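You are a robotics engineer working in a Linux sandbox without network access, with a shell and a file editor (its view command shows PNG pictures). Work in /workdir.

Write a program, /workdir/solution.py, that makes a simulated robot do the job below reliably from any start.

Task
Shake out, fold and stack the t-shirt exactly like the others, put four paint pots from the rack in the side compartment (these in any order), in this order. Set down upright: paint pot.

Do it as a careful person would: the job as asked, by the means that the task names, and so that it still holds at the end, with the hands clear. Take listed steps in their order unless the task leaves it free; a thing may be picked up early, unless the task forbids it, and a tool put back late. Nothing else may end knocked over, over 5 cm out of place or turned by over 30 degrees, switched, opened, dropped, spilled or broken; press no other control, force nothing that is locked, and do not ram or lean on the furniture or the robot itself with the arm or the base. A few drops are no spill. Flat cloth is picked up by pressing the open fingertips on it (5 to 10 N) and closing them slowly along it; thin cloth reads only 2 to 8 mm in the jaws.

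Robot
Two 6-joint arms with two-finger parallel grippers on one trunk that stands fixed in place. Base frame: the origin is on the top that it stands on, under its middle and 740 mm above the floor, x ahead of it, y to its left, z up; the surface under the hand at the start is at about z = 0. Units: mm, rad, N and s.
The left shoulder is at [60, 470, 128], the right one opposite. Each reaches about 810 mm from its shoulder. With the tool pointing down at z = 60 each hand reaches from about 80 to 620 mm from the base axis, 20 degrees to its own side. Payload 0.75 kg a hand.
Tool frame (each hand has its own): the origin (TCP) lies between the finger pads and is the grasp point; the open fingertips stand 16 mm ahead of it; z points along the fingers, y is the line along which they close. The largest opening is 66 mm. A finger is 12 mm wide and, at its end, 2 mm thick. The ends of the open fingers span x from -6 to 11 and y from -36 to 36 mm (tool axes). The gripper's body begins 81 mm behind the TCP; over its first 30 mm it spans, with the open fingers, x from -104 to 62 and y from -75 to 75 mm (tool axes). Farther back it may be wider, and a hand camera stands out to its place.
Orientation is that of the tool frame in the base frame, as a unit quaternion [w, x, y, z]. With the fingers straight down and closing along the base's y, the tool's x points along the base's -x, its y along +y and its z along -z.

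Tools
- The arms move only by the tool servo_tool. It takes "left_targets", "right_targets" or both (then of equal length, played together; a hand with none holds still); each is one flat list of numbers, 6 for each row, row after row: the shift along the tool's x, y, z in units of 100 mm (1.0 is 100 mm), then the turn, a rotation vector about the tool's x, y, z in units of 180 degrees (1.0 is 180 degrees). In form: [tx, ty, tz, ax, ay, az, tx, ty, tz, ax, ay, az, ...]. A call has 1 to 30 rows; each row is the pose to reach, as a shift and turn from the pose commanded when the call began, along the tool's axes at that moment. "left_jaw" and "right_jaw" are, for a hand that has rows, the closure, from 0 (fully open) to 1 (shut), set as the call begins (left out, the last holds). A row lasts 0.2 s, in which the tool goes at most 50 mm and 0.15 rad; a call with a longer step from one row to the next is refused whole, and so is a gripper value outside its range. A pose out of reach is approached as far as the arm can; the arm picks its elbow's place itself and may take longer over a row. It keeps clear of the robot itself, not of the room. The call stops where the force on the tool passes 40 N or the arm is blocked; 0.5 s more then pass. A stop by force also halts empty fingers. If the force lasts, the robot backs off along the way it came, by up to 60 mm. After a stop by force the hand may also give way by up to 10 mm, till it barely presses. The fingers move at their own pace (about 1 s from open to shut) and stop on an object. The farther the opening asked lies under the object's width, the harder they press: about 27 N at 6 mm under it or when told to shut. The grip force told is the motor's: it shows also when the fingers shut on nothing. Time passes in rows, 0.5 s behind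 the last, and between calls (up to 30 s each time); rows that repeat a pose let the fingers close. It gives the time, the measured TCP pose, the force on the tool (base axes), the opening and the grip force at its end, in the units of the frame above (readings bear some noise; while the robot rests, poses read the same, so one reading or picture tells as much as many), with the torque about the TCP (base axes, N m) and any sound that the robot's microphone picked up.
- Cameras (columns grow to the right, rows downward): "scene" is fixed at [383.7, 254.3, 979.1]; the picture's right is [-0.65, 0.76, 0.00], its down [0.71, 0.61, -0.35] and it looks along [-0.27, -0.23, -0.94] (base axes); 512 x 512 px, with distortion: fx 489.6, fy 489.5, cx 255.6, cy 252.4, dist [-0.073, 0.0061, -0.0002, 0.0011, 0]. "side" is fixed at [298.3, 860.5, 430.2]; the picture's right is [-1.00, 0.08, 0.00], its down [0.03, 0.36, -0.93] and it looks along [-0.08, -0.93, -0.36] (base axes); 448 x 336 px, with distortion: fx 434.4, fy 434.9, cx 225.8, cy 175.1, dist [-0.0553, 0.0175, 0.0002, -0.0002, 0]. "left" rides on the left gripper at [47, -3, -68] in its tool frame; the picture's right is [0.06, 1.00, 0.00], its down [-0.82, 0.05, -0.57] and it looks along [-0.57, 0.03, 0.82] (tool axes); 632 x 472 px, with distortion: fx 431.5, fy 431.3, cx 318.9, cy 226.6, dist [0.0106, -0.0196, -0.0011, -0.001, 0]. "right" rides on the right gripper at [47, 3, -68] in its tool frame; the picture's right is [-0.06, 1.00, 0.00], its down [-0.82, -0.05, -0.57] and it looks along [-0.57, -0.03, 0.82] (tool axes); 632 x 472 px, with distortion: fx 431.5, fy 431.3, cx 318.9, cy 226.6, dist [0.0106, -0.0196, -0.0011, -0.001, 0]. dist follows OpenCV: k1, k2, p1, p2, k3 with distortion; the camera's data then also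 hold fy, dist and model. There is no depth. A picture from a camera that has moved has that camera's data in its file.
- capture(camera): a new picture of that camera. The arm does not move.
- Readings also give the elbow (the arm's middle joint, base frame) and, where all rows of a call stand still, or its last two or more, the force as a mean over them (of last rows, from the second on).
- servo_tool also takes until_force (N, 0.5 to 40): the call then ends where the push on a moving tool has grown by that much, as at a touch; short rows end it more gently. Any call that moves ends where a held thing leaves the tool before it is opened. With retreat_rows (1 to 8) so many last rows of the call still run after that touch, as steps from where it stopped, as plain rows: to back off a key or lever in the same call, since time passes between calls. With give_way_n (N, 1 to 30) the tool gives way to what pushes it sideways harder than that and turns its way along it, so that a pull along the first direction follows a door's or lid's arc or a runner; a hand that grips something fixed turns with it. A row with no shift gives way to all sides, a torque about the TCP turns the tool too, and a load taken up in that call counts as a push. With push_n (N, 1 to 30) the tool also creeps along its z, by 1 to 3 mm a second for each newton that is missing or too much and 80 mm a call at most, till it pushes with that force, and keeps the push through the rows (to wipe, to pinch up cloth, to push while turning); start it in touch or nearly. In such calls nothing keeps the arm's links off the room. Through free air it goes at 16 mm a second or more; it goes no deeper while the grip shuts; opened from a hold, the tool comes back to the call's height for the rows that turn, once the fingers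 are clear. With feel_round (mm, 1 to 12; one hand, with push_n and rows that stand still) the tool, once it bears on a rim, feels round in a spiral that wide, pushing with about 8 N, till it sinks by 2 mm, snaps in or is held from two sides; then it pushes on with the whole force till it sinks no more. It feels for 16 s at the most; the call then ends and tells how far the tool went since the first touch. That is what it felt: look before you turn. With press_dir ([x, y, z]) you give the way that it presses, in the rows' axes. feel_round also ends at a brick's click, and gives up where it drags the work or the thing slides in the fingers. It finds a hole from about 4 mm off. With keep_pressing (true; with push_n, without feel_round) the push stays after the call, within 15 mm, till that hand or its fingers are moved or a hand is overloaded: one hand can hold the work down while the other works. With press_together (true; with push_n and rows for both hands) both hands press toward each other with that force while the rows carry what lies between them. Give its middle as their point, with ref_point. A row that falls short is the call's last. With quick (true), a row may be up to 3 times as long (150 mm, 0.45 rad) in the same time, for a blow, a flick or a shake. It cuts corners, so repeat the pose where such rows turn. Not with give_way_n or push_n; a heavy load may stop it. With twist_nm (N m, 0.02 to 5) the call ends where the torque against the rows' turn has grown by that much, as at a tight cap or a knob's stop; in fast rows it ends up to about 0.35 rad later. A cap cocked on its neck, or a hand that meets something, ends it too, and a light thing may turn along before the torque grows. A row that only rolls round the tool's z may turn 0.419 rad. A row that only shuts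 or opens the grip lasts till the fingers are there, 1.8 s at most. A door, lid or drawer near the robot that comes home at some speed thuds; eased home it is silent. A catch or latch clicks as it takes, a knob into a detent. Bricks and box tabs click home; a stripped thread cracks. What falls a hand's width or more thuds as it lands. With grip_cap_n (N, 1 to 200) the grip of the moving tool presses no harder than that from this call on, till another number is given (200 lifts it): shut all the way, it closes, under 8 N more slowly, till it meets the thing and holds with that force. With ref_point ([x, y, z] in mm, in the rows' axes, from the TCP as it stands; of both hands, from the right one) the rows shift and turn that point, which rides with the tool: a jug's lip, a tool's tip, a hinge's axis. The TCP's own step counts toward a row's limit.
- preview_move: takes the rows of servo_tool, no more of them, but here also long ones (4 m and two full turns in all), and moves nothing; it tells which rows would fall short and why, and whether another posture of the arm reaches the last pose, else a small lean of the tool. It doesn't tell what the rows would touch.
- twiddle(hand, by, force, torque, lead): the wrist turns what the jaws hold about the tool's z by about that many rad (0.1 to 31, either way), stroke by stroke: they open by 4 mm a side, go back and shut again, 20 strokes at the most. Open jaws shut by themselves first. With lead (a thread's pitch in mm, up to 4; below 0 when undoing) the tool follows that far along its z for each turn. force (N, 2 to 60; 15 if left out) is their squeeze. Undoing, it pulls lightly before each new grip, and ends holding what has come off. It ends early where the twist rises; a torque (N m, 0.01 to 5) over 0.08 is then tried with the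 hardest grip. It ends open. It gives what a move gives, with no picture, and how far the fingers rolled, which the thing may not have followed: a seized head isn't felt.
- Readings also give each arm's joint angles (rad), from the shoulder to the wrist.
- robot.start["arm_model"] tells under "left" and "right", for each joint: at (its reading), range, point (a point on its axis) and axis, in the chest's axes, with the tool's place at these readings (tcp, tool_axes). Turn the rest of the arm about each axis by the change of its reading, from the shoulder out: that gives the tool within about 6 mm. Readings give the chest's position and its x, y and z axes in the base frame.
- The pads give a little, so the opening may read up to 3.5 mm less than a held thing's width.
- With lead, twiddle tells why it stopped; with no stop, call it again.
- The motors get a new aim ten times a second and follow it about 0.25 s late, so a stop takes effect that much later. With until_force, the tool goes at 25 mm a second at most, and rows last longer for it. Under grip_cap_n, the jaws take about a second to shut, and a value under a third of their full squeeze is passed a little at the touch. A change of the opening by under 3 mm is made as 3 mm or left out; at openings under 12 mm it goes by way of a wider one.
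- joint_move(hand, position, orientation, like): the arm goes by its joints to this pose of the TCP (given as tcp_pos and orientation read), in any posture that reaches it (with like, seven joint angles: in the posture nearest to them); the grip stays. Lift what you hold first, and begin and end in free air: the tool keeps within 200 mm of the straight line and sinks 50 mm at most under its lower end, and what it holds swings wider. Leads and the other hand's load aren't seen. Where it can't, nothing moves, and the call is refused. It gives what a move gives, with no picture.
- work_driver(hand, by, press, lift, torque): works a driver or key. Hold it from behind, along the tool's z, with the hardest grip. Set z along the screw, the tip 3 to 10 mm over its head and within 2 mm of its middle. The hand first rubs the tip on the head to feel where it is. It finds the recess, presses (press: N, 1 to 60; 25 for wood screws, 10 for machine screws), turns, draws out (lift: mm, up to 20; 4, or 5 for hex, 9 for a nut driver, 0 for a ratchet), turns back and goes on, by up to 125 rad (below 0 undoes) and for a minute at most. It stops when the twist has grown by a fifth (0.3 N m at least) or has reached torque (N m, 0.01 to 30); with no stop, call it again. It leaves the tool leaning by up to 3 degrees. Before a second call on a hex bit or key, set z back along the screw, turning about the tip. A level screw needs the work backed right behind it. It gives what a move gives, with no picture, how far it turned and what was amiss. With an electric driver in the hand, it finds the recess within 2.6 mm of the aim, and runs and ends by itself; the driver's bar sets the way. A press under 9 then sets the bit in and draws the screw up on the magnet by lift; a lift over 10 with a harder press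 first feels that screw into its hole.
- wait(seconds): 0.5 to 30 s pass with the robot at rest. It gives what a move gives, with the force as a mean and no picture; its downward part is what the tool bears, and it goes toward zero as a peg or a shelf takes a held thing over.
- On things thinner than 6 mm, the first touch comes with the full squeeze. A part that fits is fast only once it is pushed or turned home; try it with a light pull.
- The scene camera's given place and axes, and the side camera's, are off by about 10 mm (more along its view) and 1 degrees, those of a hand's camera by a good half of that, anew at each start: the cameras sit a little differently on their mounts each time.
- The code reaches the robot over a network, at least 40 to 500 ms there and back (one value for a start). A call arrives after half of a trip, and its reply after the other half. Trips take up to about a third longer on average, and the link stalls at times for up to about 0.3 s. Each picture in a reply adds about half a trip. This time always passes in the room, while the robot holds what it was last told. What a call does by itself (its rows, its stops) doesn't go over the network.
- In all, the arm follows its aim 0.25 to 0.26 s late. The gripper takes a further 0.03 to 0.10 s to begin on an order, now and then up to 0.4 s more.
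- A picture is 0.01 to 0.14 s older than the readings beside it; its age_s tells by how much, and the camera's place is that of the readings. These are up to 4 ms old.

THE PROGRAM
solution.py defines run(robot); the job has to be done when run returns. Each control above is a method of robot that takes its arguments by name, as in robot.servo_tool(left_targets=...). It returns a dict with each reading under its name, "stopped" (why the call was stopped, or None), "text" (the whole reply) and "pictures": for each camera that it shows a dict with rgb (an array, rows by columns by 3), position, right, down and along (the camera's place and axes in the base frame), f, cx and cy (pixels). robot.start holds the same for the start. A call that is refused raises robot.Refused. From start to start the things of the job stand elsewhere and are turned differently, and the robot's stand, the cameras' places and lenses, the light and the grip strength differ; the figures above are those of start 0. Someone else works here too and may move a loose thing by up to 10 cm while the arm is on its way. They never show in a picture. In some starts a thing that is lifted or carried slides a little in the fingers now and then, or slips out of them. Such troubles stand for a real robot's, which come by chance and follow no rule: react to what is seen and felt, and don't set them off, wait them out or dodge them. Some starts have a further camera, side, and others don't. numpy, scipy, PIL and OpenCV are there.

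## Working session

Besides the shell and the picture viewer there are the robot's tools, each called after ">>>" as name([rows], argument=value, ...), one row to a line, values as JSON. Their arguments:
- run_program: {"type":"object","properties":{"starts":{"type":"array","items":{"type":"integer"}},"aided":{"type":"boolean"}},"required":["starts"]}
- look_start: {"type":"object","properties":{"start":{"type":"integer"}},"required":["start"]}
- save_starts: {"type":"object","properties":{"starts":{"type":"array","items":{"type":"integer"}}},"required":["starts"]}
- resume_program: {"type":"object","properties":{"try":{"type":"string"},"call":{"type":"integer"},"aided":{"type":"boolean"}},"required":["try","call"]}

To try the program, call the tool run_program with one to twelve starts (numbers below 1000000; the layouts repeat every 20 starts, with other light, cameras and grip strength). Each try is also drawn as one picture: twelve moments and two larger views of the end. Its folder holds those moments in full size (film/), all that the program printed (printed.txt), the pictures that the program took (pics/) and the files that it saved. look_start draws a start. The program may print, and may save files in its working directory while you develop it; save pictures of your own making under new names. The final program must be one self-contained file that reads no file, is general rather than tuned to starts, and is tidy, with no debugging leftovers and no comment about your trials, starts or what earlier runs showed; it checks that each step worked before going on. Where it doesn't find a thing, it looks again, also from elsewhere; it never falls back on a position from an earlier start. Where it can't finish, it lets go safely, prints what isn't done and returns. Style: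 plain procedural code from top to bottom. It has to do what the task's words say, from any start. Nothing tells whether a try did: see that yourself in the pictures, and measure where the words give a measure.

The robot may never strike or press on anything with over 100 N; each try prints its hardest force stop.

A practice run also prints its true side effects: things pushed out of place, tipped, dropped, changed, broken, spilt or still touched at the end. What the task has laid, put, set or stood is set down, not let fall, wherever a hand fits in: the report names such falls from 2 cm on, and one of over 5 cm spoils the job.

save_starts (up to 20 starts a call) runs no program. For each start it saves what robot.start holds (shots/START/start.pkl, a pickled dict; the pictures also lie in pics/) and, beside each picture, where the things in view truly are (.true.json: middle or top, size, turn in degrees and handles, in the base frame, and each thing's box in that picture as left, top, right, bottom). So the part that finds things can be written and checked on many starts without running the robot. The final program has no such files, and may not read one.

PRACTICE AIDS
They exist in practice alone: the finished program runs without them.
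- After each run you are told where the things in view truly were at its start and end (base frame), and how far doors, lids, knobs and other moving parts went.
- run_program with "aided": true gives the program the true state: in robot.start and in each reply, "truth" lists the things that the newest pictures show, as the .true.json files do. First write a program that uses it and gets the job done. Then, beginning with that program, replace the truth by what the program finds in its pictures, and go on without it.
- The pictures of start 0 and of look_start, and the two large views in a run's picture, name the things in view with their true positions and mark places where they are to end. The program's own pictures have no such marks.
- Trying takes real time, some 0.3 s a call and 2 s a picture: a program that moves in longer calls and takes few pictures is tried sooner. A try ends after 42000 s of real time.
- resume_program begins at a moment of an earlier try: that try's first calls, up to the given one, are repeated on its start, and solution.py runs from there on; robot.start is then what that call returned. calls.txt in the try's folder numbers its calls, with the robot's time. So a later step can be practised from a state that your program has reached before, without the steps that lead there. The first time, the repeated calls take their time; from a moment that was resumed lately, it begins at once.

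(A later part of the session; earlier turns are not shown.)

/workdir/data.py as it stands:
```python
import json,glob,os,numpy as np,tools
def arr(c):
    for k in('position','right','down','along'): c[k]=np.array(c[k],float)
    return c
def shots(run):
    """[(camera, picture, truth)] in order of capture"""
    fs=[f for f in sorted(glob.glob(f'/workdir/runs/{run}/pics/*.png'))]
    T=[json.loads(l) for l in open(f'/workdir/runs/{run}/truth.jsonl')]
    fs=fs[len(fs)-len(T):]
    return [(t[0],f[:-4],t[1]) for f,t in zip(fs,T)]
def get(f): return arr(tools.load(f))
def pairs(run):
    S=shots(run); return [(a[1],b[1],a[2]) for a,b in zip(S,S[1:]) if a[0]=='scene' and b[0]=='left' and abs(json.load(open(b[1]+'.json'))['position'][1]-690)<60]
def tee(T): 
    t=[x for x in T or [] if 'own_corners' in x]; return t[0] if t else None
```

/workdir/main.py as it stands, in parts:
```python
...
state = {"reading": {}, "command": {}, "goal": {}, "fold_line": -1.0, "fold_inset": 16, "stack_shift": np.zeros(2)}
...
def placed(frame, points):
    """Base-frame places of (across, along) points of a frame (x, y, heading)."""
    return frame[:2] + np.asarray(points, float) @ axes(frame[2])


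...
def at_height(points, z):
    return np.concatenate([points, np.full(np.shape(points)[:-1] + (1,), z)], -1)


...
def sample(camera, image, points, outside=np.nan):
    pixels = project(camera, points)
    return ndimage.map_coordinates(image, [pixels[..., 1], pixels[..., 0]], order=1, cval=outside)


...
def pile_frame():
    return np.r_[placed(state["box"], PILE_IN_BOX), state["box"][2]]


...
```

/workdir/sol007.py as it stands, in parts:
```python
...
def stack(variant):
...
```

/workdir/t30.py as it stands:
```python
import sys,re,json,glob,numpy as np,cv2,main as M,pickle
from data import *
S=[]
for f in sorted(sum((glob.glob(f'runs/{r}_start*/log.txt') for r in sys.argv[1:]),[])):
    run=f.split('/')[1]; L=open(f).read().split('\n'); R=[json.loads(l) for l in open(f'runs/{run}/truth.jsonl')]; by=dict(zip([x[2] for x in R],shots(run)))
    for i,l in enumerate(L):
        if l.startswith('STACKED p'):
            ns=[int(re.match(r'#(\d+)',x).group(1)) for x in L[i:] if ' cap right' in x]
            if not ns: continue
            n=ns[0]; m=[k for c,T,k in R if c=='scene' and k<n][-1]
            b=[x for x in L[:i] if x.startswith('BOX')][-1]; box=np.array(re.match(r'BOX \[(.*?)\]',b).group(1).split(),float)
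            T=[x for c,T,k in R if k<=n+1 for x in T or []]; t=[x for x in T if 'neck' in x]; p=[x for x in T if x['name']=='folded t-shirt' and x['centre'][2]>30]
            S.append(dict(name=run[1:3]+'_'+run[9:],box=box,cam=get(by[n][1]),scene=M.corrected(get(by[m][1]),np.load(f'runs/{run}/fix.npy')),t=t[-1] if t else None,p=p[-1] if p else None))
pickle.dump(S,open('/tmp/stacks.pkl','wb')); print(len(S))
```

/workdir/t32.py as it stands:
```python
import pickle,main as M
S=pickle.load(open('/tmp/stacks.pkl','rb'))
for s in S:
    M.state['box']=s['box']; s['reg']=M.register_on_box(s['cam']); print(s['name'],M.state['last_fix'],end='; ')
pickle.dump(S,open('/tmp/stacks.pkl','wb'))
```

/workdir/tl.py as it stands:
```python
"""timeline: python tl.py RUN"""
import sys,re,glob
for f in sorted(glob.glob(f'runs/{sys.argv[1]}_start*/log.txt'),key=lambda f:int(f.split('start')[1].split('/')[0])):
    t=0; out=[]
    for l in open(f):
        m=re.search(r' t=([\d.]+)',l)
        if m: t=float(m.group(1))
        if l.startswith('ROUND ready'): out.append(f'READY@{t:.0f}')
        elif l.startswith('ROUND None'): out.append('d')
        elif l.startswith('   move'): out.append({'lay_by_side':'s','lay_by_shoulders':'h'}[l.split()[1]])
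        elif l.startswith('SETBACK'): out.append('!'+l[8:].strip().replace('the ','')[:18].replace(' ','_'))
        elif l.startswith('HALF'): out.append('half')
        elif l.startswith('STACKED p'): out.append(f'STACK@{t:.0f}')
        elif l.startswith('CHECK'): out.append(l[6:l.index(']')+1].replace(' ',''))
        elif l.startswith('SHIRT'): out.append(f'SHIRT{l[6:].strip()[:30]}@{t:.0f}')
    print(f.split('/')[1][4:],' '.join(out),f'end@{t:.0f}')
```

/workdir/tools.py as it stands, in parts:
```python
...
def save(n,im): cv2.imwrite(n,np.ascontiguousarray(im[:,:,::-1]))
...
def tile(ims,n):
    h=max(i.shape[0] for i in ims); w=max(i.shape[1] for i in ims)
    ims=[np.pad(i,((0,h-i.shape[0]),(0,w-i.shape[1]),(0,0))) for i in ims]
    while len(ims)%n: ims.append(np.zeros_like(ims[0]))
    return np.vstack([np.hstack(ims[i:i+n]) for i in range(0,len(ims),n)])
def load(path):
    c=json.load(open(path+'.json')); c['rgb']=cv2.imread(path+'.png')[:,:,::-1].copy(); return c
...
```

>>> run_program(starts=[80,81,82,83,84,85,86,87,88,89,90,91], aided=true)

```text
start 80: the program ran to its end; ended at 869 s after 492 calls; force stops 0; side effects: none; picture: runs/037_start80/film.png
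truly, at the start (base frame, mm): teal t-shirt middle [325.0, 336.0, 30.0], its own corners (two of the hem, then the upper outer ends) [[371.0, 270.0, 2.0], [352.0, 351.0, 5.0], [390.0, 394.0, 1.0], [310.0, 232.0, 1.0]], the middle of its top edge [266.0, 418.0, 9.0], 18% lying open; paint pot middle [151.0, -168.0, 30.0], turned 85.0 degrees; side compartment top [376.0, -11.0, 4.0], turned 88.0 degrees; paint pot middle [166.0, 12.0, 30.0], turned 85.0 degrees; paint pot middle [161.0, -48.0, 30.0], turned 85.0 degrees; paint pot middle [156.0, -108.0, 30.0], turned 85.0 degrees; folded t-shirt middle [374.0, -183.0, 35.0], turned 89.0 degrees; gift box middle [372.0, -136.0, 15.0], turned 88.0 degrees; folded t-shirt middle [368.0, -183.0, 14.0], turned 87.0 degrees; rack middle [158.0, -78.0, 5.0], turned 85.0 degrees
truly, at the end (base frame, mm): teal t-shirt middle [381.0, -181.0, 61.0], its own corners (two of the hem, then the upper outer ends) [[271.0, -141.0, 48.0], [268.0, -96.0, 47.0], [400.0, -205.0, 68.0], [352.0, -172.0, 47.0]], the middle of its top edge [276.0, -188.0, 65.0], 24% lying open; paint pot middle [424.0, -11.0, 28.0], turned -11.0 degrees; side compartment top [373.0, -13.0, 4.0], turned 87.0 degrees; paint pot middle [368.0, -28.0, 28.0], turned -7.0 degrees; paint pot middle [320.0, -27.0, 28.0], turned -10.0 degrees; paint pot middle [279.0, 11.0, 28.0], turned -8.0 degrees; folded t-shirt middle [370.0, -184.0, 35.0], turned 88.0 degrees; folded t-shirt middle [363.0, -184.0, 14.0], turned 87.0 degrees; gift box middle [368.0, -138.0, 15.0], turned 87.0 degrees
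The t-shirt is stacked and the four pots are in the side compartment.

start 81: the program ran to its end; ended at 932 s after 506 calls; force stops 0; side effects: none; picture: runs/037_start81/film.png
truly, at the start (base frame, mm): teal t-shirt middle [315.0, 335.0, 30.0], its own corners (two of the hem, then the upper outer ends) [[244.0, 298.0, 2.0], [327.0, 307.0, 5.0], [364.0, 264.0, 1.0], [215.0, 364.0, 1.0]], the middle of its top edge [404.0, 383.0, 9.0], 17% lying open; paint pot middle [140.0, -189.0, 30.0], turned 91.0 degrees; side compartment top [371.0, -31.0, 4.0], turned 90.0 degrees; paint pot middle [136.0, -9.0, 30.0], turned 91.0 degrees; paint pot middle [139.0, -129.0, 30.0], turned 91.0 degrees; paint pot middle [137.0, -69.0, 30.0], turned 91.0 degrees; folded t-shirt middle [374.0, -203.0, 35.0], turned 90.0 degrees; gift box middle [370.0, -156.0, 15.0], turned 90.0 degrees; rack middle [138.0, -99.0, 5.0], turned 91.0 degrees; folded t-shirt middle [368.0, -204.0, 14.0], turned 89.0 degrees
truly, at the end (base frame, mm): teal t-shirt middle [381.0, -205.0, 57.0], its own corners (two of the hem, then the upper outer ends) [[272.0, -229.0, 47.0], [258.0, -143.0, 47.0], [389.0, -221.0, 55.0], [375.0, -182.0, 47.0]], the middle of its top edge [260.0, -202.0, 56.0], 29% lying open; paint pot middle [413.0, -29.0, 28.0], turned 1.0 degrees; side compartment top [371.0, -30.0, 4.0], turned 90.0 degrees; paint pot middle [365.0, -27.0, 28.0], turned 1.0 degrees; paint pot middle [314.0, -28.0, 28.0], turned 2.0 degrees; paint pot middle [264.0, -27.0, 28.0], turned 1.0 degrees; folded t-shirt middle [374.0, -202.0, 35.0], turned 90.0 degrees; folded t-shirt middle [368.0, -204.0, 14.0], turned 89.0 degrees; gift box middle [370.0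, -156.0, 15.0], turned 90.0 degrees; rack middle [137.0, -106.0, 5.0], turned 91.0 degrees
The t-shirt is stacked and the four pots are in the side compartment.

start 82: the program ran to its end; ended at 812 s after 450 calls; force stops 0; side effects: none; picture: runs/037_start82/film.png
truly, at the start (base frame, mm): teal t-shirt middle [324.0, 345.0, 30.0], its own corners (two of the hem, then the upper outer ends) [[391.0, 390.0, 2.0], [310.0, 372.0, 5.0], [268.0, 411.0, 1.0], [427.0, 328.0, 1.0]], the middle of its top edge [241.0, 288.0, 9.0], 17% lying open; paint pot middle [150.0, -110.0, 30.0], turned 89.0 degrees; side compartment top [358.0, -20.0, 4.0], turned 89.0 degrees; paint pot middle [151.0, -50.0, 30.0], turned 89.0 degrees; paint pot middle [148.0, -170.0, 30.0], turned 89.0 degrees; paint pot middle [153.0, 10.0, 30.0], turned 89.0 degrees; folded t-shirt middle [359.0, -192.0, 35.0], turned 90.0 degrees; gift box middle [356.0, -145.0, 15.0], turned 89.0 degrees; folded t-shirt middle [353.0, -193.0, 14.0], turned 88.0 degrees; rack middle [150.0, -80.0, 5.0], turned 89.0 degrees
truly, at the end (base frame, mm): teal t-shirt middle [356.0, -196.0, 56.0], its own corners (two of the hem, then the upper outer ends) [[249.0, -208.0, 47.0], [240.0, -119.0, 39.0], [338.0, -229.0, 56.0], [340.0, -173.0, 46.0]], the middle of its top edge [237.0, -194.0, 53.0], 28% lying open; paint pot middle [397.0, -19.0, 28.0], turned -4.0 degrees; side compartment top [352.0, -21.0, 4.0], turned 90.0 degrees; paint pot middle [345.0, -21.0, 28.0], turned -5.0 degrees; paint pot middle [295.0, -22.0, 28.0], turned -2.0 degrees; paint pot middle [246.0, -21.0, 28.0], turned -2.0 degrees; folded t-shirt middle [356.0, -193.0, 35.0], turned 91.0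 degrees; folded t-shirt middle [350.0, -195.0, 14.0], turned 89.0 degrees; gift box middle [352.0, -146.0, 15.0], turned 90.0 degrees
The t-shirt is stacked and the four pots are in the side compartment.

start 83: the program ran to its end; ended at 1284 s after 590 calls; force stops 0; side effects: none; picture: runs/037_start83/film.png
truly, at the start (base frame, mm): teal t-shirt middle [314.0, 343.0, 30.0], its own corners (two of the hem, then the upper outer ends) [[260.0, 403.0, 2.0], [290.0, 325.0, 5.0], [258.0, 278.0, 1.0], [316.0, 448.0, 1.0]], the middle of its top edge [383.0, 269.0, 9.0], 18% lying open; paint pot middle [150.0, -123.0, 30.0], turned 88.0 degrees; side compartment top [370.0, -28.0, 4.0], turned 91.0 degrees; paint pot middle [152.0, -63.0, 30.0], turned 88.0 degrees; paint pot middle [147.0, -182.0, 30.0], turned 88.0 degrees; paint pot middle [155.0, -3.0, 30.0], turned 88.0 degrees; folded t-shirt middle [378.0, -200.0, 35.0], turned 92.0 degrees; gift box middle [373.0, -153.0, 15.0], turned 91.0 degrees; folded t-shirt middle [370.0, -203.0, 14.0], turned 90.0 degrees; rack middle [151.0, -93.0, 5.0], turned 88.0 degrees
truly, at the end (base frame, mm): teal t-shirt middle [388.0, -207.0, 57.0], its own corners (two of the hem, then the upper outer ends) [[292.0, -191.0, 47.0], [272.0, -123.0, 47.0], [409.0, -227.0, 55.0], [356.0, -202.0, 47.0]], the middle of its top edge [276.0, -207.0, 61.0], 28% lying open; paint pot middle [420.0, -25.0, 28.0], turned -3.0 degrees; side compartment top [371.0, -28.0, 4.0], turned 91.0 degrees; paint pot middle [370.0, -28.0, 28.0], turned -2.0 degrees; paint pot middle [320.0, -30.0, 28.0], turned -1.0 degrees; paint pot middle [270.0, -32.0, 28.0], turned -2.0 degrees; folded t-shirt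 middle [378.0, -199.0, 35.0], turned 92.0 degrees; folded t-shirt middle [370.0, -203.0, 14.0], turned 90.0 degrees; gift box middle [373.0, -153.0, 15.0], turned 91.0 degrees; rack middle [148.0, -102.0, 5.0], turned 88.0 degrees
The t-shirt is stacked and the four pots are in the side compartment.

start 84: the program ran to its end; ended at 1040 s after 495 calls; force stops 0; side effects: none; picture: runs/037_start84/film.png
truly, at the start (base frame, mm): teal t-shirt middle [325.0, 335.0, 30.0], its own corners (two of the hem, then the upper outer ends) [[365.0, 266.0, 2.0], [353.0, 348.0, 5.0], [394.0, 387.0, 1.0], [301.0, 234.0, 1.0]], the middle of its top edge [273.0, 422.0, 9.0], 17% lying open; paint pot middle [136.0, -56.0, 30.0], turned 92.0 degrees; side compartment top [358.0, -6.0, 4.0], turned 96.0 degrees; paint pot middle [138.0, -116.0, 30.0], turned 92.0 degrees; paint pot middle [134.0, 4.0, 30.0], turned 92.0 degrees; paint pot middle [140.0, -176.0, 30.0], turned 92.0 degrees; folded t-shirt middle [379.0, -177.0, 35.0], turned 96.0 degrees; gift box middle [370.0, -131.0, 15.0], turned 96.0 degrees; folded t-shirt middle [369.0, -184.0, 14.0], turned 95.0 degrees; rack middle [137.0, -86.0, 5.0], turned 92.0 degrees
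truly, at the end (base frame, mm): teal t-shirt middle [395.0, -188.0, 59.0], its own corners (two of the hem, then the upper outer ends) [[332.0, -172.0, 47.0], [313.0, -163.0, 59.0], [389.0, -213.0, 64.0], [366.0, -184.0, 48.0]], the middle of its top edge [258.0, -202.0, 47.0], 27% lying open; paint pot middle [391.0, -8.0, 28.0], turned 9.0 degrees; side compartment top [343.0, -16.0, 4.0], turned 98.0 degrees; paint pot middle [341.0, -12.0, 28.0], turned 9.0 degrees; paint pot middle [289.0, -20.0, 28.0], turned 10.0 degrees; paint pot middle [241.0, -25.0, 28.0], turned 7.0 degrees; folded t-shirt middle [369.0, -186.0, 35.0], turned 98.0 degrees; folded t-shirt middle [360.0, -195.0, 14.0], turned 97.0 degrees; gift box middle [359.0, -141.0, 15.0], turned 98.0 degrees
The t-shirt is stacked and the four pots are in the side compartment.

start 85: the program ran to its end; ended at 1311 s after 652 calls; force stops 0; side effects: none; picture: runs/037_start85/film.png
truly, at the start (base frame, mm): teal t-shirt middle [324.0, 345.0, 30.0], its own corners (two of the hem, then the upper outer ends) [[391.0, 389.0, 2.0], [310.0, 372.0, 5.0], [269.0, 411.0, 1.0], [427.0, 327.0, 1.0]], the middle of its top edge [240.0, 288.0, 9.0], 17% lying open; paint pot middle [154.0, -123.0, 30.0], turned 96.0 degrees; side compartment top [365.0, 5.0, 4.0], turned 90.0 degrees; paint pot middle [159.0, -182.0, 30.0], turned 96.0 degrees; paint pot middle [148.0, -63.0, 30.0], turned 96.0 degrees; paint pot middle [142.0, -3.0, 30.0], turned 96.0 degrees; folded t-shirt middle [369.0, -167.0, 35.0], turned 91.0 degrees; gift box middle [365.0, -120.0, 15.0], turned 90.0 degrees; folded t-shirt middle [363.0, -169.0, 14.0], turned 89.0 degrees; rack middle [151.0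, -93.0, 5.0], turned 96.0 degrees
truly, at the end (base frame, mm): teal t-shirt middle [383.0, -177.0, 61.0], its own corners (two of the hem, then the upper outer ends) [[313.0, -137.0, 47.0], [293.0, -140.0, 48.0], [365.0, -189.0, 67.0], [378.0, -152.0, 47.0]], the middle of its top edge [258.0, -196.0, 50.0], 26% lying open; paint pot middle [406.0, 7.0, 28.0], turned 7.0 degrees; side compartment top [354.0, 2.0, 4.0], turned 90.0 degrees; paint pot middle [354.0, 9.0, 28.0], turned 6.0 degrees; paint pot middle [304.0, 10.0, 28.0], turned 6.0 degrees; paint pot middle [254.0, 12.0, 28.0], turned 8.0 degrees; folded t-shirt middle [359.0, -170.0, 35.0], turned 91.0 degrees; folded t-shirt middle [352.0, -172.0, 14.0], turned 89.0 degrees; gift box middle [355.0, -123.0, 15.0], turned 90.0 degrees; rack middle [147.0, -102.0, 5.0], turned 95.0 degrees
The t-shirt is stacked and the four pots are in the side compartment.

start 86: the program ran to its end; ended at 885 s after 495 calls; force stops 0; side effects: none; picture: runs/037_start86/film.png
truly, at the start (base frame, mm): teal t-shirt middle [318.0, 333.0, 30.0], its own corners (two of the hem, then the upper outer ends) [[272.0, 268.0, 2.0], [341.0, 314.0, 5.0], [395.0, 293.0, 1.0], [216.0, 312.0, 1.0]], the middle of its top edge [375.0, 418.0, 9.0], 17% lying open; paint pot middle [138.0, -172.0, 30.0], turned 87.0 degrees; side compartment top [362.0, -26.0, 4.0], turned 89.0 degrees; paint pot middle [148.0, 8.0, 30.0], turned 87.0 degrees; paint pot middle [145.0, -52.0, 30.0], turned 87.0 degrees; paint pot middle [141.0, -112.0, 30.0], turned 87.0 degrees; folded t-shirt middle [362.0, -199.0, 35.0], turned 89.0 degrees; gift box middle [360.0, -152.0, 15.0], turned 89.0 degrees;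 rack middle [143.0, -82.0, 5.0], turned 87.0 degrees; folded t-shirt middle [356.0, -199.0, 14.0], turned 88.0 degrees
truly, at the end (base frame, mm): teal t-shirt middle [369.0, -195.0, 58.0], its own corners (two of the hem, then the upper outer ends) [[267.0, -196.0, 47.0], [260.0, -131.0, 47.0], [397.0, -196.0, 50.0], [365.0, -166.0, 46.0]], the middle of its top edge [254.0, -188.0, 55.0], 27% lying open; paint pot middle [407.0, -26.0, 28.0], turned -5.0 degrees; side compartment top [362.0, -26.0, 4.0], turned 89.0 degrees; paint pot middle [354.0, -25.0, 28.0], turned -6.0 degrees; paint pot middle [303.0, -32.0, 28.0], turned -6.0 degrees; paint pot middle [256.0, -30.0, 28.0], turned -5.0 degrees; folded t-shirt middle [363.0, -198.0, 35.0], turned 89.0 degrees; folded t-shirt middle [357.0, -199.0, 14.0], turned 88.0 degrees; gift box middle [360.0, -152.0, 15.0], turned 89.0 degrees
The t-shirt is stacked and the four pots are in the side compartment.

start 87: the program ran to its end; ended at 725 s after 434 calls; force stops 0; side effects: none; picture: runs/037_start87/film.png
truly, at the start (base frame, mm): teal t-shirt middle [317.0, 334.0, 30.0], its own corners (two of the hem, then the upper outer ends) [[256.0, 281.0, 2.0], [334.0, 309.0, 5.0], [381.0, 277.0, 1.0], [212.0, 337.0, 1.0]], the middle of its top edge [391.0, 402.0, 9.0], 17% lying open; paint pot middle [150.0, -54.0, 30.0], turned 91.0 degrees; side compartment top [365.0, -19.0, 4.0], turned 87.0 degrees; paint pot middle [152.0, -174.0, 30.0], turned 91.0 degrees; paint pot middle [149.0, 6.0, 30.0], turned 91.0 degrees; paint pot middle [151.0, -114.0, 30.0], turned 91.0 degrees; folded t-shirt middle [360.0, -191.0, 35.0], turned 88.0 degrees; gift box middle [359.0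, -144.0, 15.0], turned 87.0 degrees; folded t-shirt middle [354.0, -191.0, 14.0], turned 87.0 degrees; rack middle [150.0, -84.0, 5.0], turned 91.0 degrees
truly, at the end (base frame, mm): teal t-shirt middle [365.0, -190.0, 57.0], its own corners (two of the hem, then the upper outer ends) [[245.0, -203.0, 48.0], [260.0, -107.0, 47.0], [348.0, -231.0, 55.0], [366.0, -181.0, 46.0]], the middle of its top edge [248.0, -184.0, 53.0], 28% lying open; paint pot middle [410.0, -18.0, 28.0], turned -2.0 degrees; side compartment top [365.0, -19.0, 4.0], turned 87.0 degrees; paint pot middle [357.0, -17.0, 28.0], turned -3.0 degrees; paint pot middle [307.0, -17.0, 28.0], turned -3.0 degrees; paint pot middle [259.0, -16.0, 28.0], turned -2.0 degrees; folded t-shirt middle [361.0, -191.0, 35.0], turned 88.0 degrees; folded t-shirt middle [354.0, -191.0, 14.0], turned 87.0 degrees; gift box middle [359.0, -144.0, 15.0], turned 87.0 degrees
The t-shirt is stacked and the four pots are in the side compartment.

start 88: the program ran to its end; ended at 740 s after 422 calls; force stops 0; side effects: none; picture: runs/037_start88/film.png
truly, at the start (base frame, mm): teal t-shirt middle [314.0, 337.0, 30.0], its own corners (two of the hem, then the upper outer ends) [[234.0, 328.0, 2.0], [314.0, 307.0, 5.0], [334.0, 253.0, 1.0], [230.0, 400.0, 1.0]], the middle of its top edge [414.0, 350.0, 9.0], 17% lying open; paint pot middle [137.0, -183.0, 30.0], turned 83.0 degrees; side compartment top [370.0, -28.0, 4.0], turned 89.0 degrees; paint pot middle [144.0, -124.0, 30.0], turned 83.0 degrees; paint pot middle [151.0, -64.0, 30.0], turned 83.0 degrees; paint pot middle [158.0, -4.0, 30.0], turned 83.0 degrees; folded t-shirt middle [370.0, -200.0, 35.0], turned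 89.0 degrees; gift box middle [367.0, -153.0, 15.0], turned 89.0 degrees; folded t-shirt middle [364.0, -201.0, 14.0], turned 88.0 degrees; rack middle [148.0, -94.0, 5.0], turned 83.0 degrees
truly, at the end (base frame, mm): teal t-shirt middle [370.0, -203.0, 59.0], its own corners (two of the hem, then the upper outer ends) [[287.0, -193.0, 52.0], [256.0, -128.0, 45.0], [355.0, -213.0, 67.0], [387.0, -204.0, 46.0]], the middle of its top edge [239.0, -201.0, 51.0], 29% lying open; paint pot middle [416.0, -26.0, 28.0], turned -8.0 degrees; side compartment top [370.0, -28.0, 4.0], turned 89.0 degrees; paint pot middle [363.0, -27.0, 28.0], turned -8.0 degrees; paint pot middle [317.0, -25.0, 28.0], turned -8.0 degrees; paint pot middle [264.0, -27.0, 28.0], turned -8.0 degrees; folded t-shirt middle [370.0, -200.0, 35.0], turned 89.0 degrees; folded t-shirt middle [364.0, -201.0, 14.0], turned 88.0 degrees; gift box middle [367.0, -153.0, 15.0], turned 89.0 degrees; rack middle [146.0, -101.0, 5.0], turned 83.0 degrees
The t-shirt is stacked and the four pots are in the side compartment.

start 89: the program ran to its end; ended at 1075 s after 551 calls; force stops 0; side effects: none; picture: runs/037_start89/film.png
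truly, at the start (base frame, mm): teal t-shirt middle [321.0, 333.0, 30.0], its own corners (two of the hem, then the upper outer ends) [[308.0, 254.0, 2.0], [351.0, 325.0, 5.0], [407.0, 330.0, 1.0], [238.0, 270.0, 1.0]], the middle of its top edge [336.0, 433.0, 9.0], 17% lying open; paint pot middle [154.0, -110.0, 30.0], turned 91.0 degrees; side compartment top [355.0, 2.0, 4.0], turned 91.0 degrees; paint pot middle [155.0, -170.0, 30.0], turned 91.0 degrees; paint pot middle [153.0, 10.0, 30.0], turned 91.0 degrees; paint pot middle [153.0, -50.0, 30.0], turned 91.0 degrees; folded t-shirt middle [363.0, -169.0, 35.0], turned 92.0 degrees; gift box middle [358.0, -123.0, 15.0], turned 91.0 degrees; folded t-shirt middle [356.0, -173.0, 14.0], turned 91.0 degrees; rack middle [154.0, -80.0, 5.0], turned 91.0 degrees
truly, at the end (base frame, mm): teal t-shirt middle [363.0, -168.0, 57.0], its own corners (two of the hem, then the upper outer ends) [[244.0, -164.0, 47.0], [240.0, -74.0, 42.0], [373.0, -194.0, 55.0], [344.0, -113.0, 46.0]], the middle of its top edge [258.0, -175.0, 65.0], 28% lying open; paint pot middle [384.0, 9.0, 28.0], turned 5.0 degrees; side compartment top [342.0, 4.0, 4.0], turned 93.0 degrees; paint pot middle [337.0, 5.0, 28.0], turned 5.0 degrees; paint pot middle [286.0, 5.0, 28.0], turned 5.0 degrees; paint pot middle [236.0, -3.0, 28.0], turned 6.0 degrees; folded t-shirt middle [356.0, -167.0, 35.0], turned 94.0 degrees; folded t-shirt middle [346.0, -172.0, 14.0], turned 92.0 degrees; gift box middle [349.0, -121.0, 15.0], turned 93.0 degrees
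The t-shirt is stacked and the four pots are in the side compartment.

start 90: the program ran to its end; ended at 680 s after 377 calls; force stops 0; side effects: none; picture: runs/037_start90/film.png
truly, at the start (base frame, mm): teal t-shirt middle [326.0, 336.0, 30.0], its own corners (two of the hem, then the upper outer ends) [[373.0, 271.0, 2.0], [352.0, 351.0, 5.0], [389.0, 395.0, 1.0], [312.0, 232.0, 1.0]], the middle of its top edge [265.0, 417.0, 9.0], 18% lying open; paint pot middle [154.0, -9.0, 30.0], turned 93.0 degrees; side compartment top [378.0, -8.0, 4.0], turned 90.0 degrees; paint pot middle [157.0, -69.0, 30.0], turned 93.0 degrees; paint pot middle [163.0, -189.0, 30.0], turned 93.0 degrees; paint pot middle [160.0, -129.0, 30.0], turned 93.0 degrees; folded t-shirt middle [383.0, -180.0, 35.0], turned 91.0 degrees; gift box middle [379.0, -133.0, 15.0], turned 90.0 degrees; folded t-shirt middle [376.0, -183.0, 14.0], turned 90.0 degrees; rack middle [158.0, -99.0, 5.0], turned 93.0 degrees
truly, at the end (base frame, mm): teal t-shirt middle [399.0, -183.0, 55.0], its own corners (two of the hem, then the upper outer ends) [[293.0, -189.0, 47.0], [276.0, -104.0, 47.0], [390.0, -209.0, 52.0], [405.0, -187.0, 46.0]], the middle of its top edge [283.0, -179.0, 59.0], 29% lying open; paint pot middle [427.0, -5.0, 28.0], turned 7.0 degrees; side compartment top [378.0, -8.0, 4.0], turned 90.0 degrees; paint pot middle [376.0, -8.0, 28.0], turned 3.0 degrees; paint pot middle [327.0, -3.0, 28.0], turned 3.0 degrees; paint pot middle [279.0, -3.0, 28.0], turned 5.0 degrees; folded t-shirt middle [383.0, -180.0, 35.0], turned 91.0 degrees; folded t-shirt middle [377.0, -182.0, 14.0], turned 90.0 degrees; gift box middle [379.0, -133.0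, 15.0], turned 90.0 degrees; rack middle [156.0, -105.0, 5.0], turned 93.0 degrees
The t-shirt is stacked and the four pots are in the side compartment.

start 91: the program ran to its end; ended at 863 s after 519 calls; force stops 0; side effects: none; picture: runs/037_start91/film.png
truly, at the start (base frame, mm): teal t-shirt middle [325.0, 344.0, 30.0], its own corners (two of the hem, then the upper outer ends) [[399.0, 375.0, 2.0], [316.0, 373.0, 5.0], [282.0, 419.0, 1.0], [423.0, 308.0, 1.0]], the middle of its top edge [233.0, 304.0, 9.0], 17% lying open; paint pot middle [155.0, -170.0, 30.0], turned 90.0 degrees; side compartment top [380.0, -23.0, 4.0], turned 89.0 degrees; paint pot middle [155.0, 10.0, 30.0], turned 90.0 degrees; paint pot middle [155.0, -50.0, 30.0], turned 90.0 degrees; paint pot middle [155.0, -110.0, 30.0], turned 90.0 degrees; rack middle [155.0, -80.0, 5.0], turned 90.0 degrees; folded t-shirt middle [381.0, -195.0, 35.0], turned 90.0 degrees; gift box middle [378.0, -148.0, 15.0], turned 89.0 degrees; folded t-shirt middle [375.0, -196.0, 14.0], turned 88.0 degrees
truly, at the end (base frame, mm): teal t-shirt middle [374.0, -204.0, 58.0], its own corners (two of the hem, then the upper outer ends) [[299.0, -174.0, 47.0], [264.0, -124.0, 47.0], [351.0, -220.0, 63.0], [375.0, -184.0, 46.0]], the middle of its top edge [245.0, -197.0, 44.0], 28% lying open; paint pot middle [427.0, -18.0, 28.0], turned -4.0 degrees; side compartment top [380.0, -22.0, 4.0], turned 89.0 degrees; paint pot middle [374.0, -19.0, 28.0], turned -2.0 degrees; paint pot middle [327.0, -15.0, 28.0], turned -2.0 degrees; paint pot middle [274.0, -16.0, 28.0], turned -2.0 degrees; folded t-shirt middle [381.0, -194.0, 35.0], turned 89.0 degrees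; folded t-shirt middle [375.0, -195.0, 14.0], turned 88.0 degrees; gift box middle [378.0, -148.0, 15.0], turned 89.0 degrees
The t-shirt is stacked and the four pots are in the side compartment.
```

```bash
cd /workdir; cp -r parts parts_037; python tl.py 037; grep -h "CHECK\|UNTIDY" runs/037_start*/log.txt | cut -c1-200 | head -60
```

```text
start80 d d d s h s h READY@285 half STACK@402 [0.26,0.29,0.02,0.02,0.32,0.4] d d h s h READY@656 half STACK@775 [0.44,0.46,0.16,0.12,0.36,0.38] SHIRT[]@775 end@869
start81 d d s h READY@159 half READY@230 half STACK@347 [0.28,0.52,0.46,0.57,0.18,0.44] d d d d d s h READY@714 half STACK@835 [0.4,0.13,0.28,0.37,0.04,0.42] SHIRT[]@835 end@932
start82 d d s !a_pose_was_out_of_ s !a_pose_was_out_of_ s !a_pose_was_out_of_ s !a_pose_was_out_of_ s !a_pose_was_out_of_ s !a_pose_was_out_of_ s !a_pose_was_out_of_ d s h s h s h READY@519 half READY@594 half STACK@713 [0.54,0.04,0.51,0.17,0.12,0.47] SHIRT[]@713 end@812
start83 d d h s h s h READY@299 half STACK@429 [0.75,0.82,0.55,0.2,0.01,0.39] d h READY@598 half STACK@731 [0.39,0.85,0.48,0.51,0.01,6.15] d d d s h READY@1029 half STACK@1164 [0.94,0.23,0.09,0.17,0.12,0.33] SHIRT[]@1164 end@1283
start84 d d d s h s h s h !stopped_in_row_1_( d d d d s h s s h READY@792 half STACK@925 [0.38,0.12,0.42,0.21,0.25,0.41] SHIRT[]@925 end@1040
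start85 d d d h s h READY@264 half STACK@393 [0.71,0.17,0.42,0.06,0.21,0.32] d d s d d h s h s s h READY@949 half !fingers_missed_a_l READY@1072 half STACK@1202 [0.83,0.45,0.57,0.36,0.35,0.36] SHIRT[]@1202 end@1310
start86 d d s h READY@162 half READY@236 half STACK@348 [0.33,0.29,0.57,0.11,0.23,0.31] d d d h READY@584 half READY@668 half STACK@781 [0.4,0.19,0.25,0.31,0.15,0.29] SHIRT[]@781 end@885
start87 d d d d d d d d d d h READY@523 half STACK@633 [0.53,0.14,0.51,0.51,0.07,0.33] SHIRT[]@633 end@724
start88 d d d d d d d h s s s s h READY@545 half STACK@654 [0.68,0.31,0.8,0.57,0.21,0.37] SHIRT[]@654 end@740
start89 d d s h READY@192 half STACK@322 [0.47,0.45,0.41,0.16,0.07,0.3] d d d d s h !stopped_in_row_1_( d s h READY@815 half STACK@946 [0.4,0.73,0.37,0.2,0.27,0.33] SHIRT[]@946 end@1074
start90 d d d s h READY@212 half STACK@332 [0.52,0.23,0.09,0.17,0.01,0.43] d h READY@466 half STACK@583 [0.54,0.75,0.21,0.19,0.13,0.32] SHIRT[]@583 end@680
start91 d d h READY@121 half STACK@258 [0.44,0.36,0.42,0.87,0.25,0.42] d s h READY@423 half STACK@535 [0.7,0.2,0.74,0.69,0.28,0.35] d h READY@655 half STACK@770 [0.94,0.08,0.44,0.14,0.34,0.36] SHIRT[]@770 end@863
CHECK [0.26, 0.29, 0.02, 0.02, 0.32, 0.4] out [2 4] [-6 -2] tips 1 mid 0 slant -0.0 offset [-4.3 -4.3] (0.0, array([-1.3,  2.3, -1.8]), 0.135)
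UNTIDY 0.4 [2.6 2.6]
CHECK [0.44, 0.46, 0.16, 0.12, 0.36, 0.38] out [ 2 -1] [-9  7] tips 5 mid -1 slant 0.02 offset [-4.3 -2.4] (0.0, array([-1.3,  2.2, -2.2]), 0.156)
UNTIDY 0.46 [5.2 4.1]
CHECK [0.28, 0.52, 0.46, 0.57, 0.18, 0.44] out [-2  0] [3 5] tips 6 mid -1 slant -0.11 offset [ 4.8 -2.3] (6.0, array([ 0.5,  0.1, -2.1]), 0.191)
UNTIDY 0.57 [-2.9  1.4]
CHECK [0.4, 0.13, 0.28, 0.37, 0.04, 0.42] out [5 5] [ 7 -5] tips -2 mid -7 slant -0.07 offset [ 2.5 -5.6] (6.0, array([ 0.6,  0.2, -1.8]), 0.157)
UNTIDY 0.42 [-4.4  4.7]
CHECK [0.54, 0.04, 0.51, 0.17, 0.12, 0.47] out [6 9] [ 4 -5] tips -6 mid -13 slant -0.03 offset [ 1.7 -7.8] (9.0, array([ 2.7, -0.4,  0.5]), 0.152)
UNTIDY 0.54 [-1.   4.7]
CHECK [0.75, 0.82, 0.55, 0.2, 0.01, 0.39] out [ 4 -5] [13  8] tips 13 mid 10 slant -0.04 offset [8.1 3.7] (-9.0, array([-2.2, -0.8,  0. ]), 0.104)
UNTIDY 0.82 [-4.8 -2.2]
CHECK [0.39, 0.85, 0.48, 0.51, 0.01, 6.15] out [ 6 -1] [ 2 -2] tips 14 mid 1 slant -0.1 offset [-0.3 -1.1] (-9.0, array([-2.2, -0.8,  0. ]), 0.104)
UNTIDY 6.15 [-4.7 -1.5]
CHECK [0.94, 0.23, 0.09, 0.17, 0.12, 0.33] out [ 5 -1] [16 -8] tips 0 mid 2 slant 0.03 offset [ 6.  -3.9] (-9.0, array([-2.1, -0.8,  0.3]), 0.089)
UNTIDY 0.94 [-8.3  0.8]
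CHECK [0.38, 0.12, 0.42, 0.21, 0.25, 0.41] out [ 2 -2] [2 6] tips -8 mid 6 slant -0.04 offset [-0.5  3.1] (-15.0, array([-2. ,  0.2, -1.3]), 0.117)
UNTIDY 0.42 [ 0.3 -1.9]
CHECK [0.71, 0.17, 0.42, 0.06, 0.21, 0.32] out [3 1] [ 0 12] tips -1 mid -11 slant -0.01 offset [-0.9  2.8] (0.0, array([-1.5,  1.8, -1.9]), 0.103)
UNTIDY 0.71 [ 0.5 -1.7]
CHECK [0.83, 0.45, 0.57, 0.36, 0.35, 0.36] out [-7 -2] [-5 14] tips 5 mid 6 slant -0.07 offset [0.5 4.9] (-3.0, array([-1.4,  1.8, -2.2]), 0.124)
UNTIDY 0.83 [ 0.2 -4.6]
CHECK [0.33, 0.29, 0.57, 0.11, 0.23, 0.31] out [2 5] [ 3 -5] tips 1 mid -15 slant -0.02 offset [ 1.4 -8.4] (-6.0, array([-0.2, -2.5,  1.1]), 0.131)
UNTIDY 0.57 [-0.8  5. ]
CHECK [0.4, 0.19, 0.25, 0.31, 0.15, 0.29] out [ 7 -2] [ 2 -5] tips -1 mid -7 slant -0.06 offset [-1.5 -4. ] (-6.0, array([-0.2, -2.5,  0.9]), 0.122)
UNTIDY 0.4 [0.  7.4]
CHECK [0.53, 0.14, 0.51, 0.51, 0.07, 0.33] out [9 7] [-1 -5] tips -2 mid -13 slant -0.1 offset [-2.6 -8.1] (-15.0, array([ 0.2, -2.9,  0. ]), 0.142)
UNTIDY 0.53 [1.6 4.8]
CHECK [0.68, 0.31, 0.8, 0.57, 0.21, 0.37] out [ 2 12] [ 9 -8] tips 2 mid -21 slant -0.11 offset [ 3.7 -9.4] (3.0, array([ 2.2, -1.7, -0.4]), 0.158)
UNTIDY 0.8 [-2.2  5.6]
CHECK [0.47, 0.45, 0.41, 0.16, 0.07, 0.3] out [8 0] [ 4 -3] tips 5 mid 11 slant 0.03 offset [-0.4 -4.7] (12.0, array([2. , 1.9, 3.8]), 0.125)
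UNTIDY 0.47 [0.2 2.8]
CHECK [0.4, 0.73, 0.37, 0.2, 0.27, 0.33] out [5 7] [1 0] tips 11 mid 10 slant 0.04 offset [-1. -5.] (18.0, array([1.7, 1.9, 3.3]), 0.121)
UNTIDY 0.73 [0.8 5.8]
CHECK [0.52, 0.23, 0.09, 0.17, 0.01, 0.43] out [7 1] [9 3] tips 0 mid 1 slant 0.03 offset [ 1.6 -1. ] (0.0, array([-0.8,  1. , -2.1]), 0.137)
UNTIDY 0.52 [-0.9  0.6]
CHECK [0.54, 0.75, 0.21, 0.19, 0.13, 0.32] out [ 6 -4] [9 4] tips 11 mid -6 slant -0.04 offset [0.6 2.7] (0.0, array([-0.6,  0.9, -1.9]), 0.139)
UNTIDY 0.75 [-1.3 -1. ]
CHECK [0.44, 0.36, 0.42, 0.87, 0.25, 0.42] out [7 5] [ 7 -1] tips 3 mid -9 slant -0.17 offset [ 0.6 -0.8] (-6.0, array([-1.1, -0.4, -4.8]), 0.16)
UNTIDY 0.87 [-0.4  0.5]
CHECK [0.7, 0.2, 0.74, 0.69, 0.28, 0.35] out [-7 12] [-5  3] tips -9 mid 3 slant -0.14 offset [ 0.5 -5.1] (-6.0, array([-1.4, -0.6, -5.1]), 0.155)
UNTIDY 0.74 [-0.6  3.5]
CHECK [0.94, 0.08, 0.44, 0.14, 0.34, 0.36] out [-7 16] [  8 -12] tips -7 mid -11 slant -0.03 offset [  7.9 -14.6] (-6.0, array([-1.5, -0.6, -5.4]), 0.137)
UNTIDY 0.94 [-5.4  9. ]
```

```bash
cd /workdir; python t30.py 037 && python t32.py >/dev/null; cat > t34.py <<'E'
import pickle,numpy as np,cv2,main as M,sys
from tools import tile,save
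S=pickle.load(open('/tmp/stacks.pkl','rb')); ims=[]
Q=np.stack(np.meshgrid(np.arange(-160,160,1.),np.arange(-160,160,1.)),-1)
for s in S:
    M.state['box']=s['box']; cam=s['reg']; P=M.at_height(M.placed(M.pile_frame(),Q),62.)
    im=np.dstack([M.sample(cam,cam['rgb'][...,k].astype(float),P,outside=0) for k in range(3)]).astype(np.uint8).copy()
    cv2.rectangle(im,(160-107,160-122),(160+107,160+122),(255,0,0),1)
    cv2.putText(im,s['name'],(2,14),0,.5,(255,0,0),2); ims.append(im)
save('v/a.png',tile(ims,6))
E
python t34.py
```

```text
22
```

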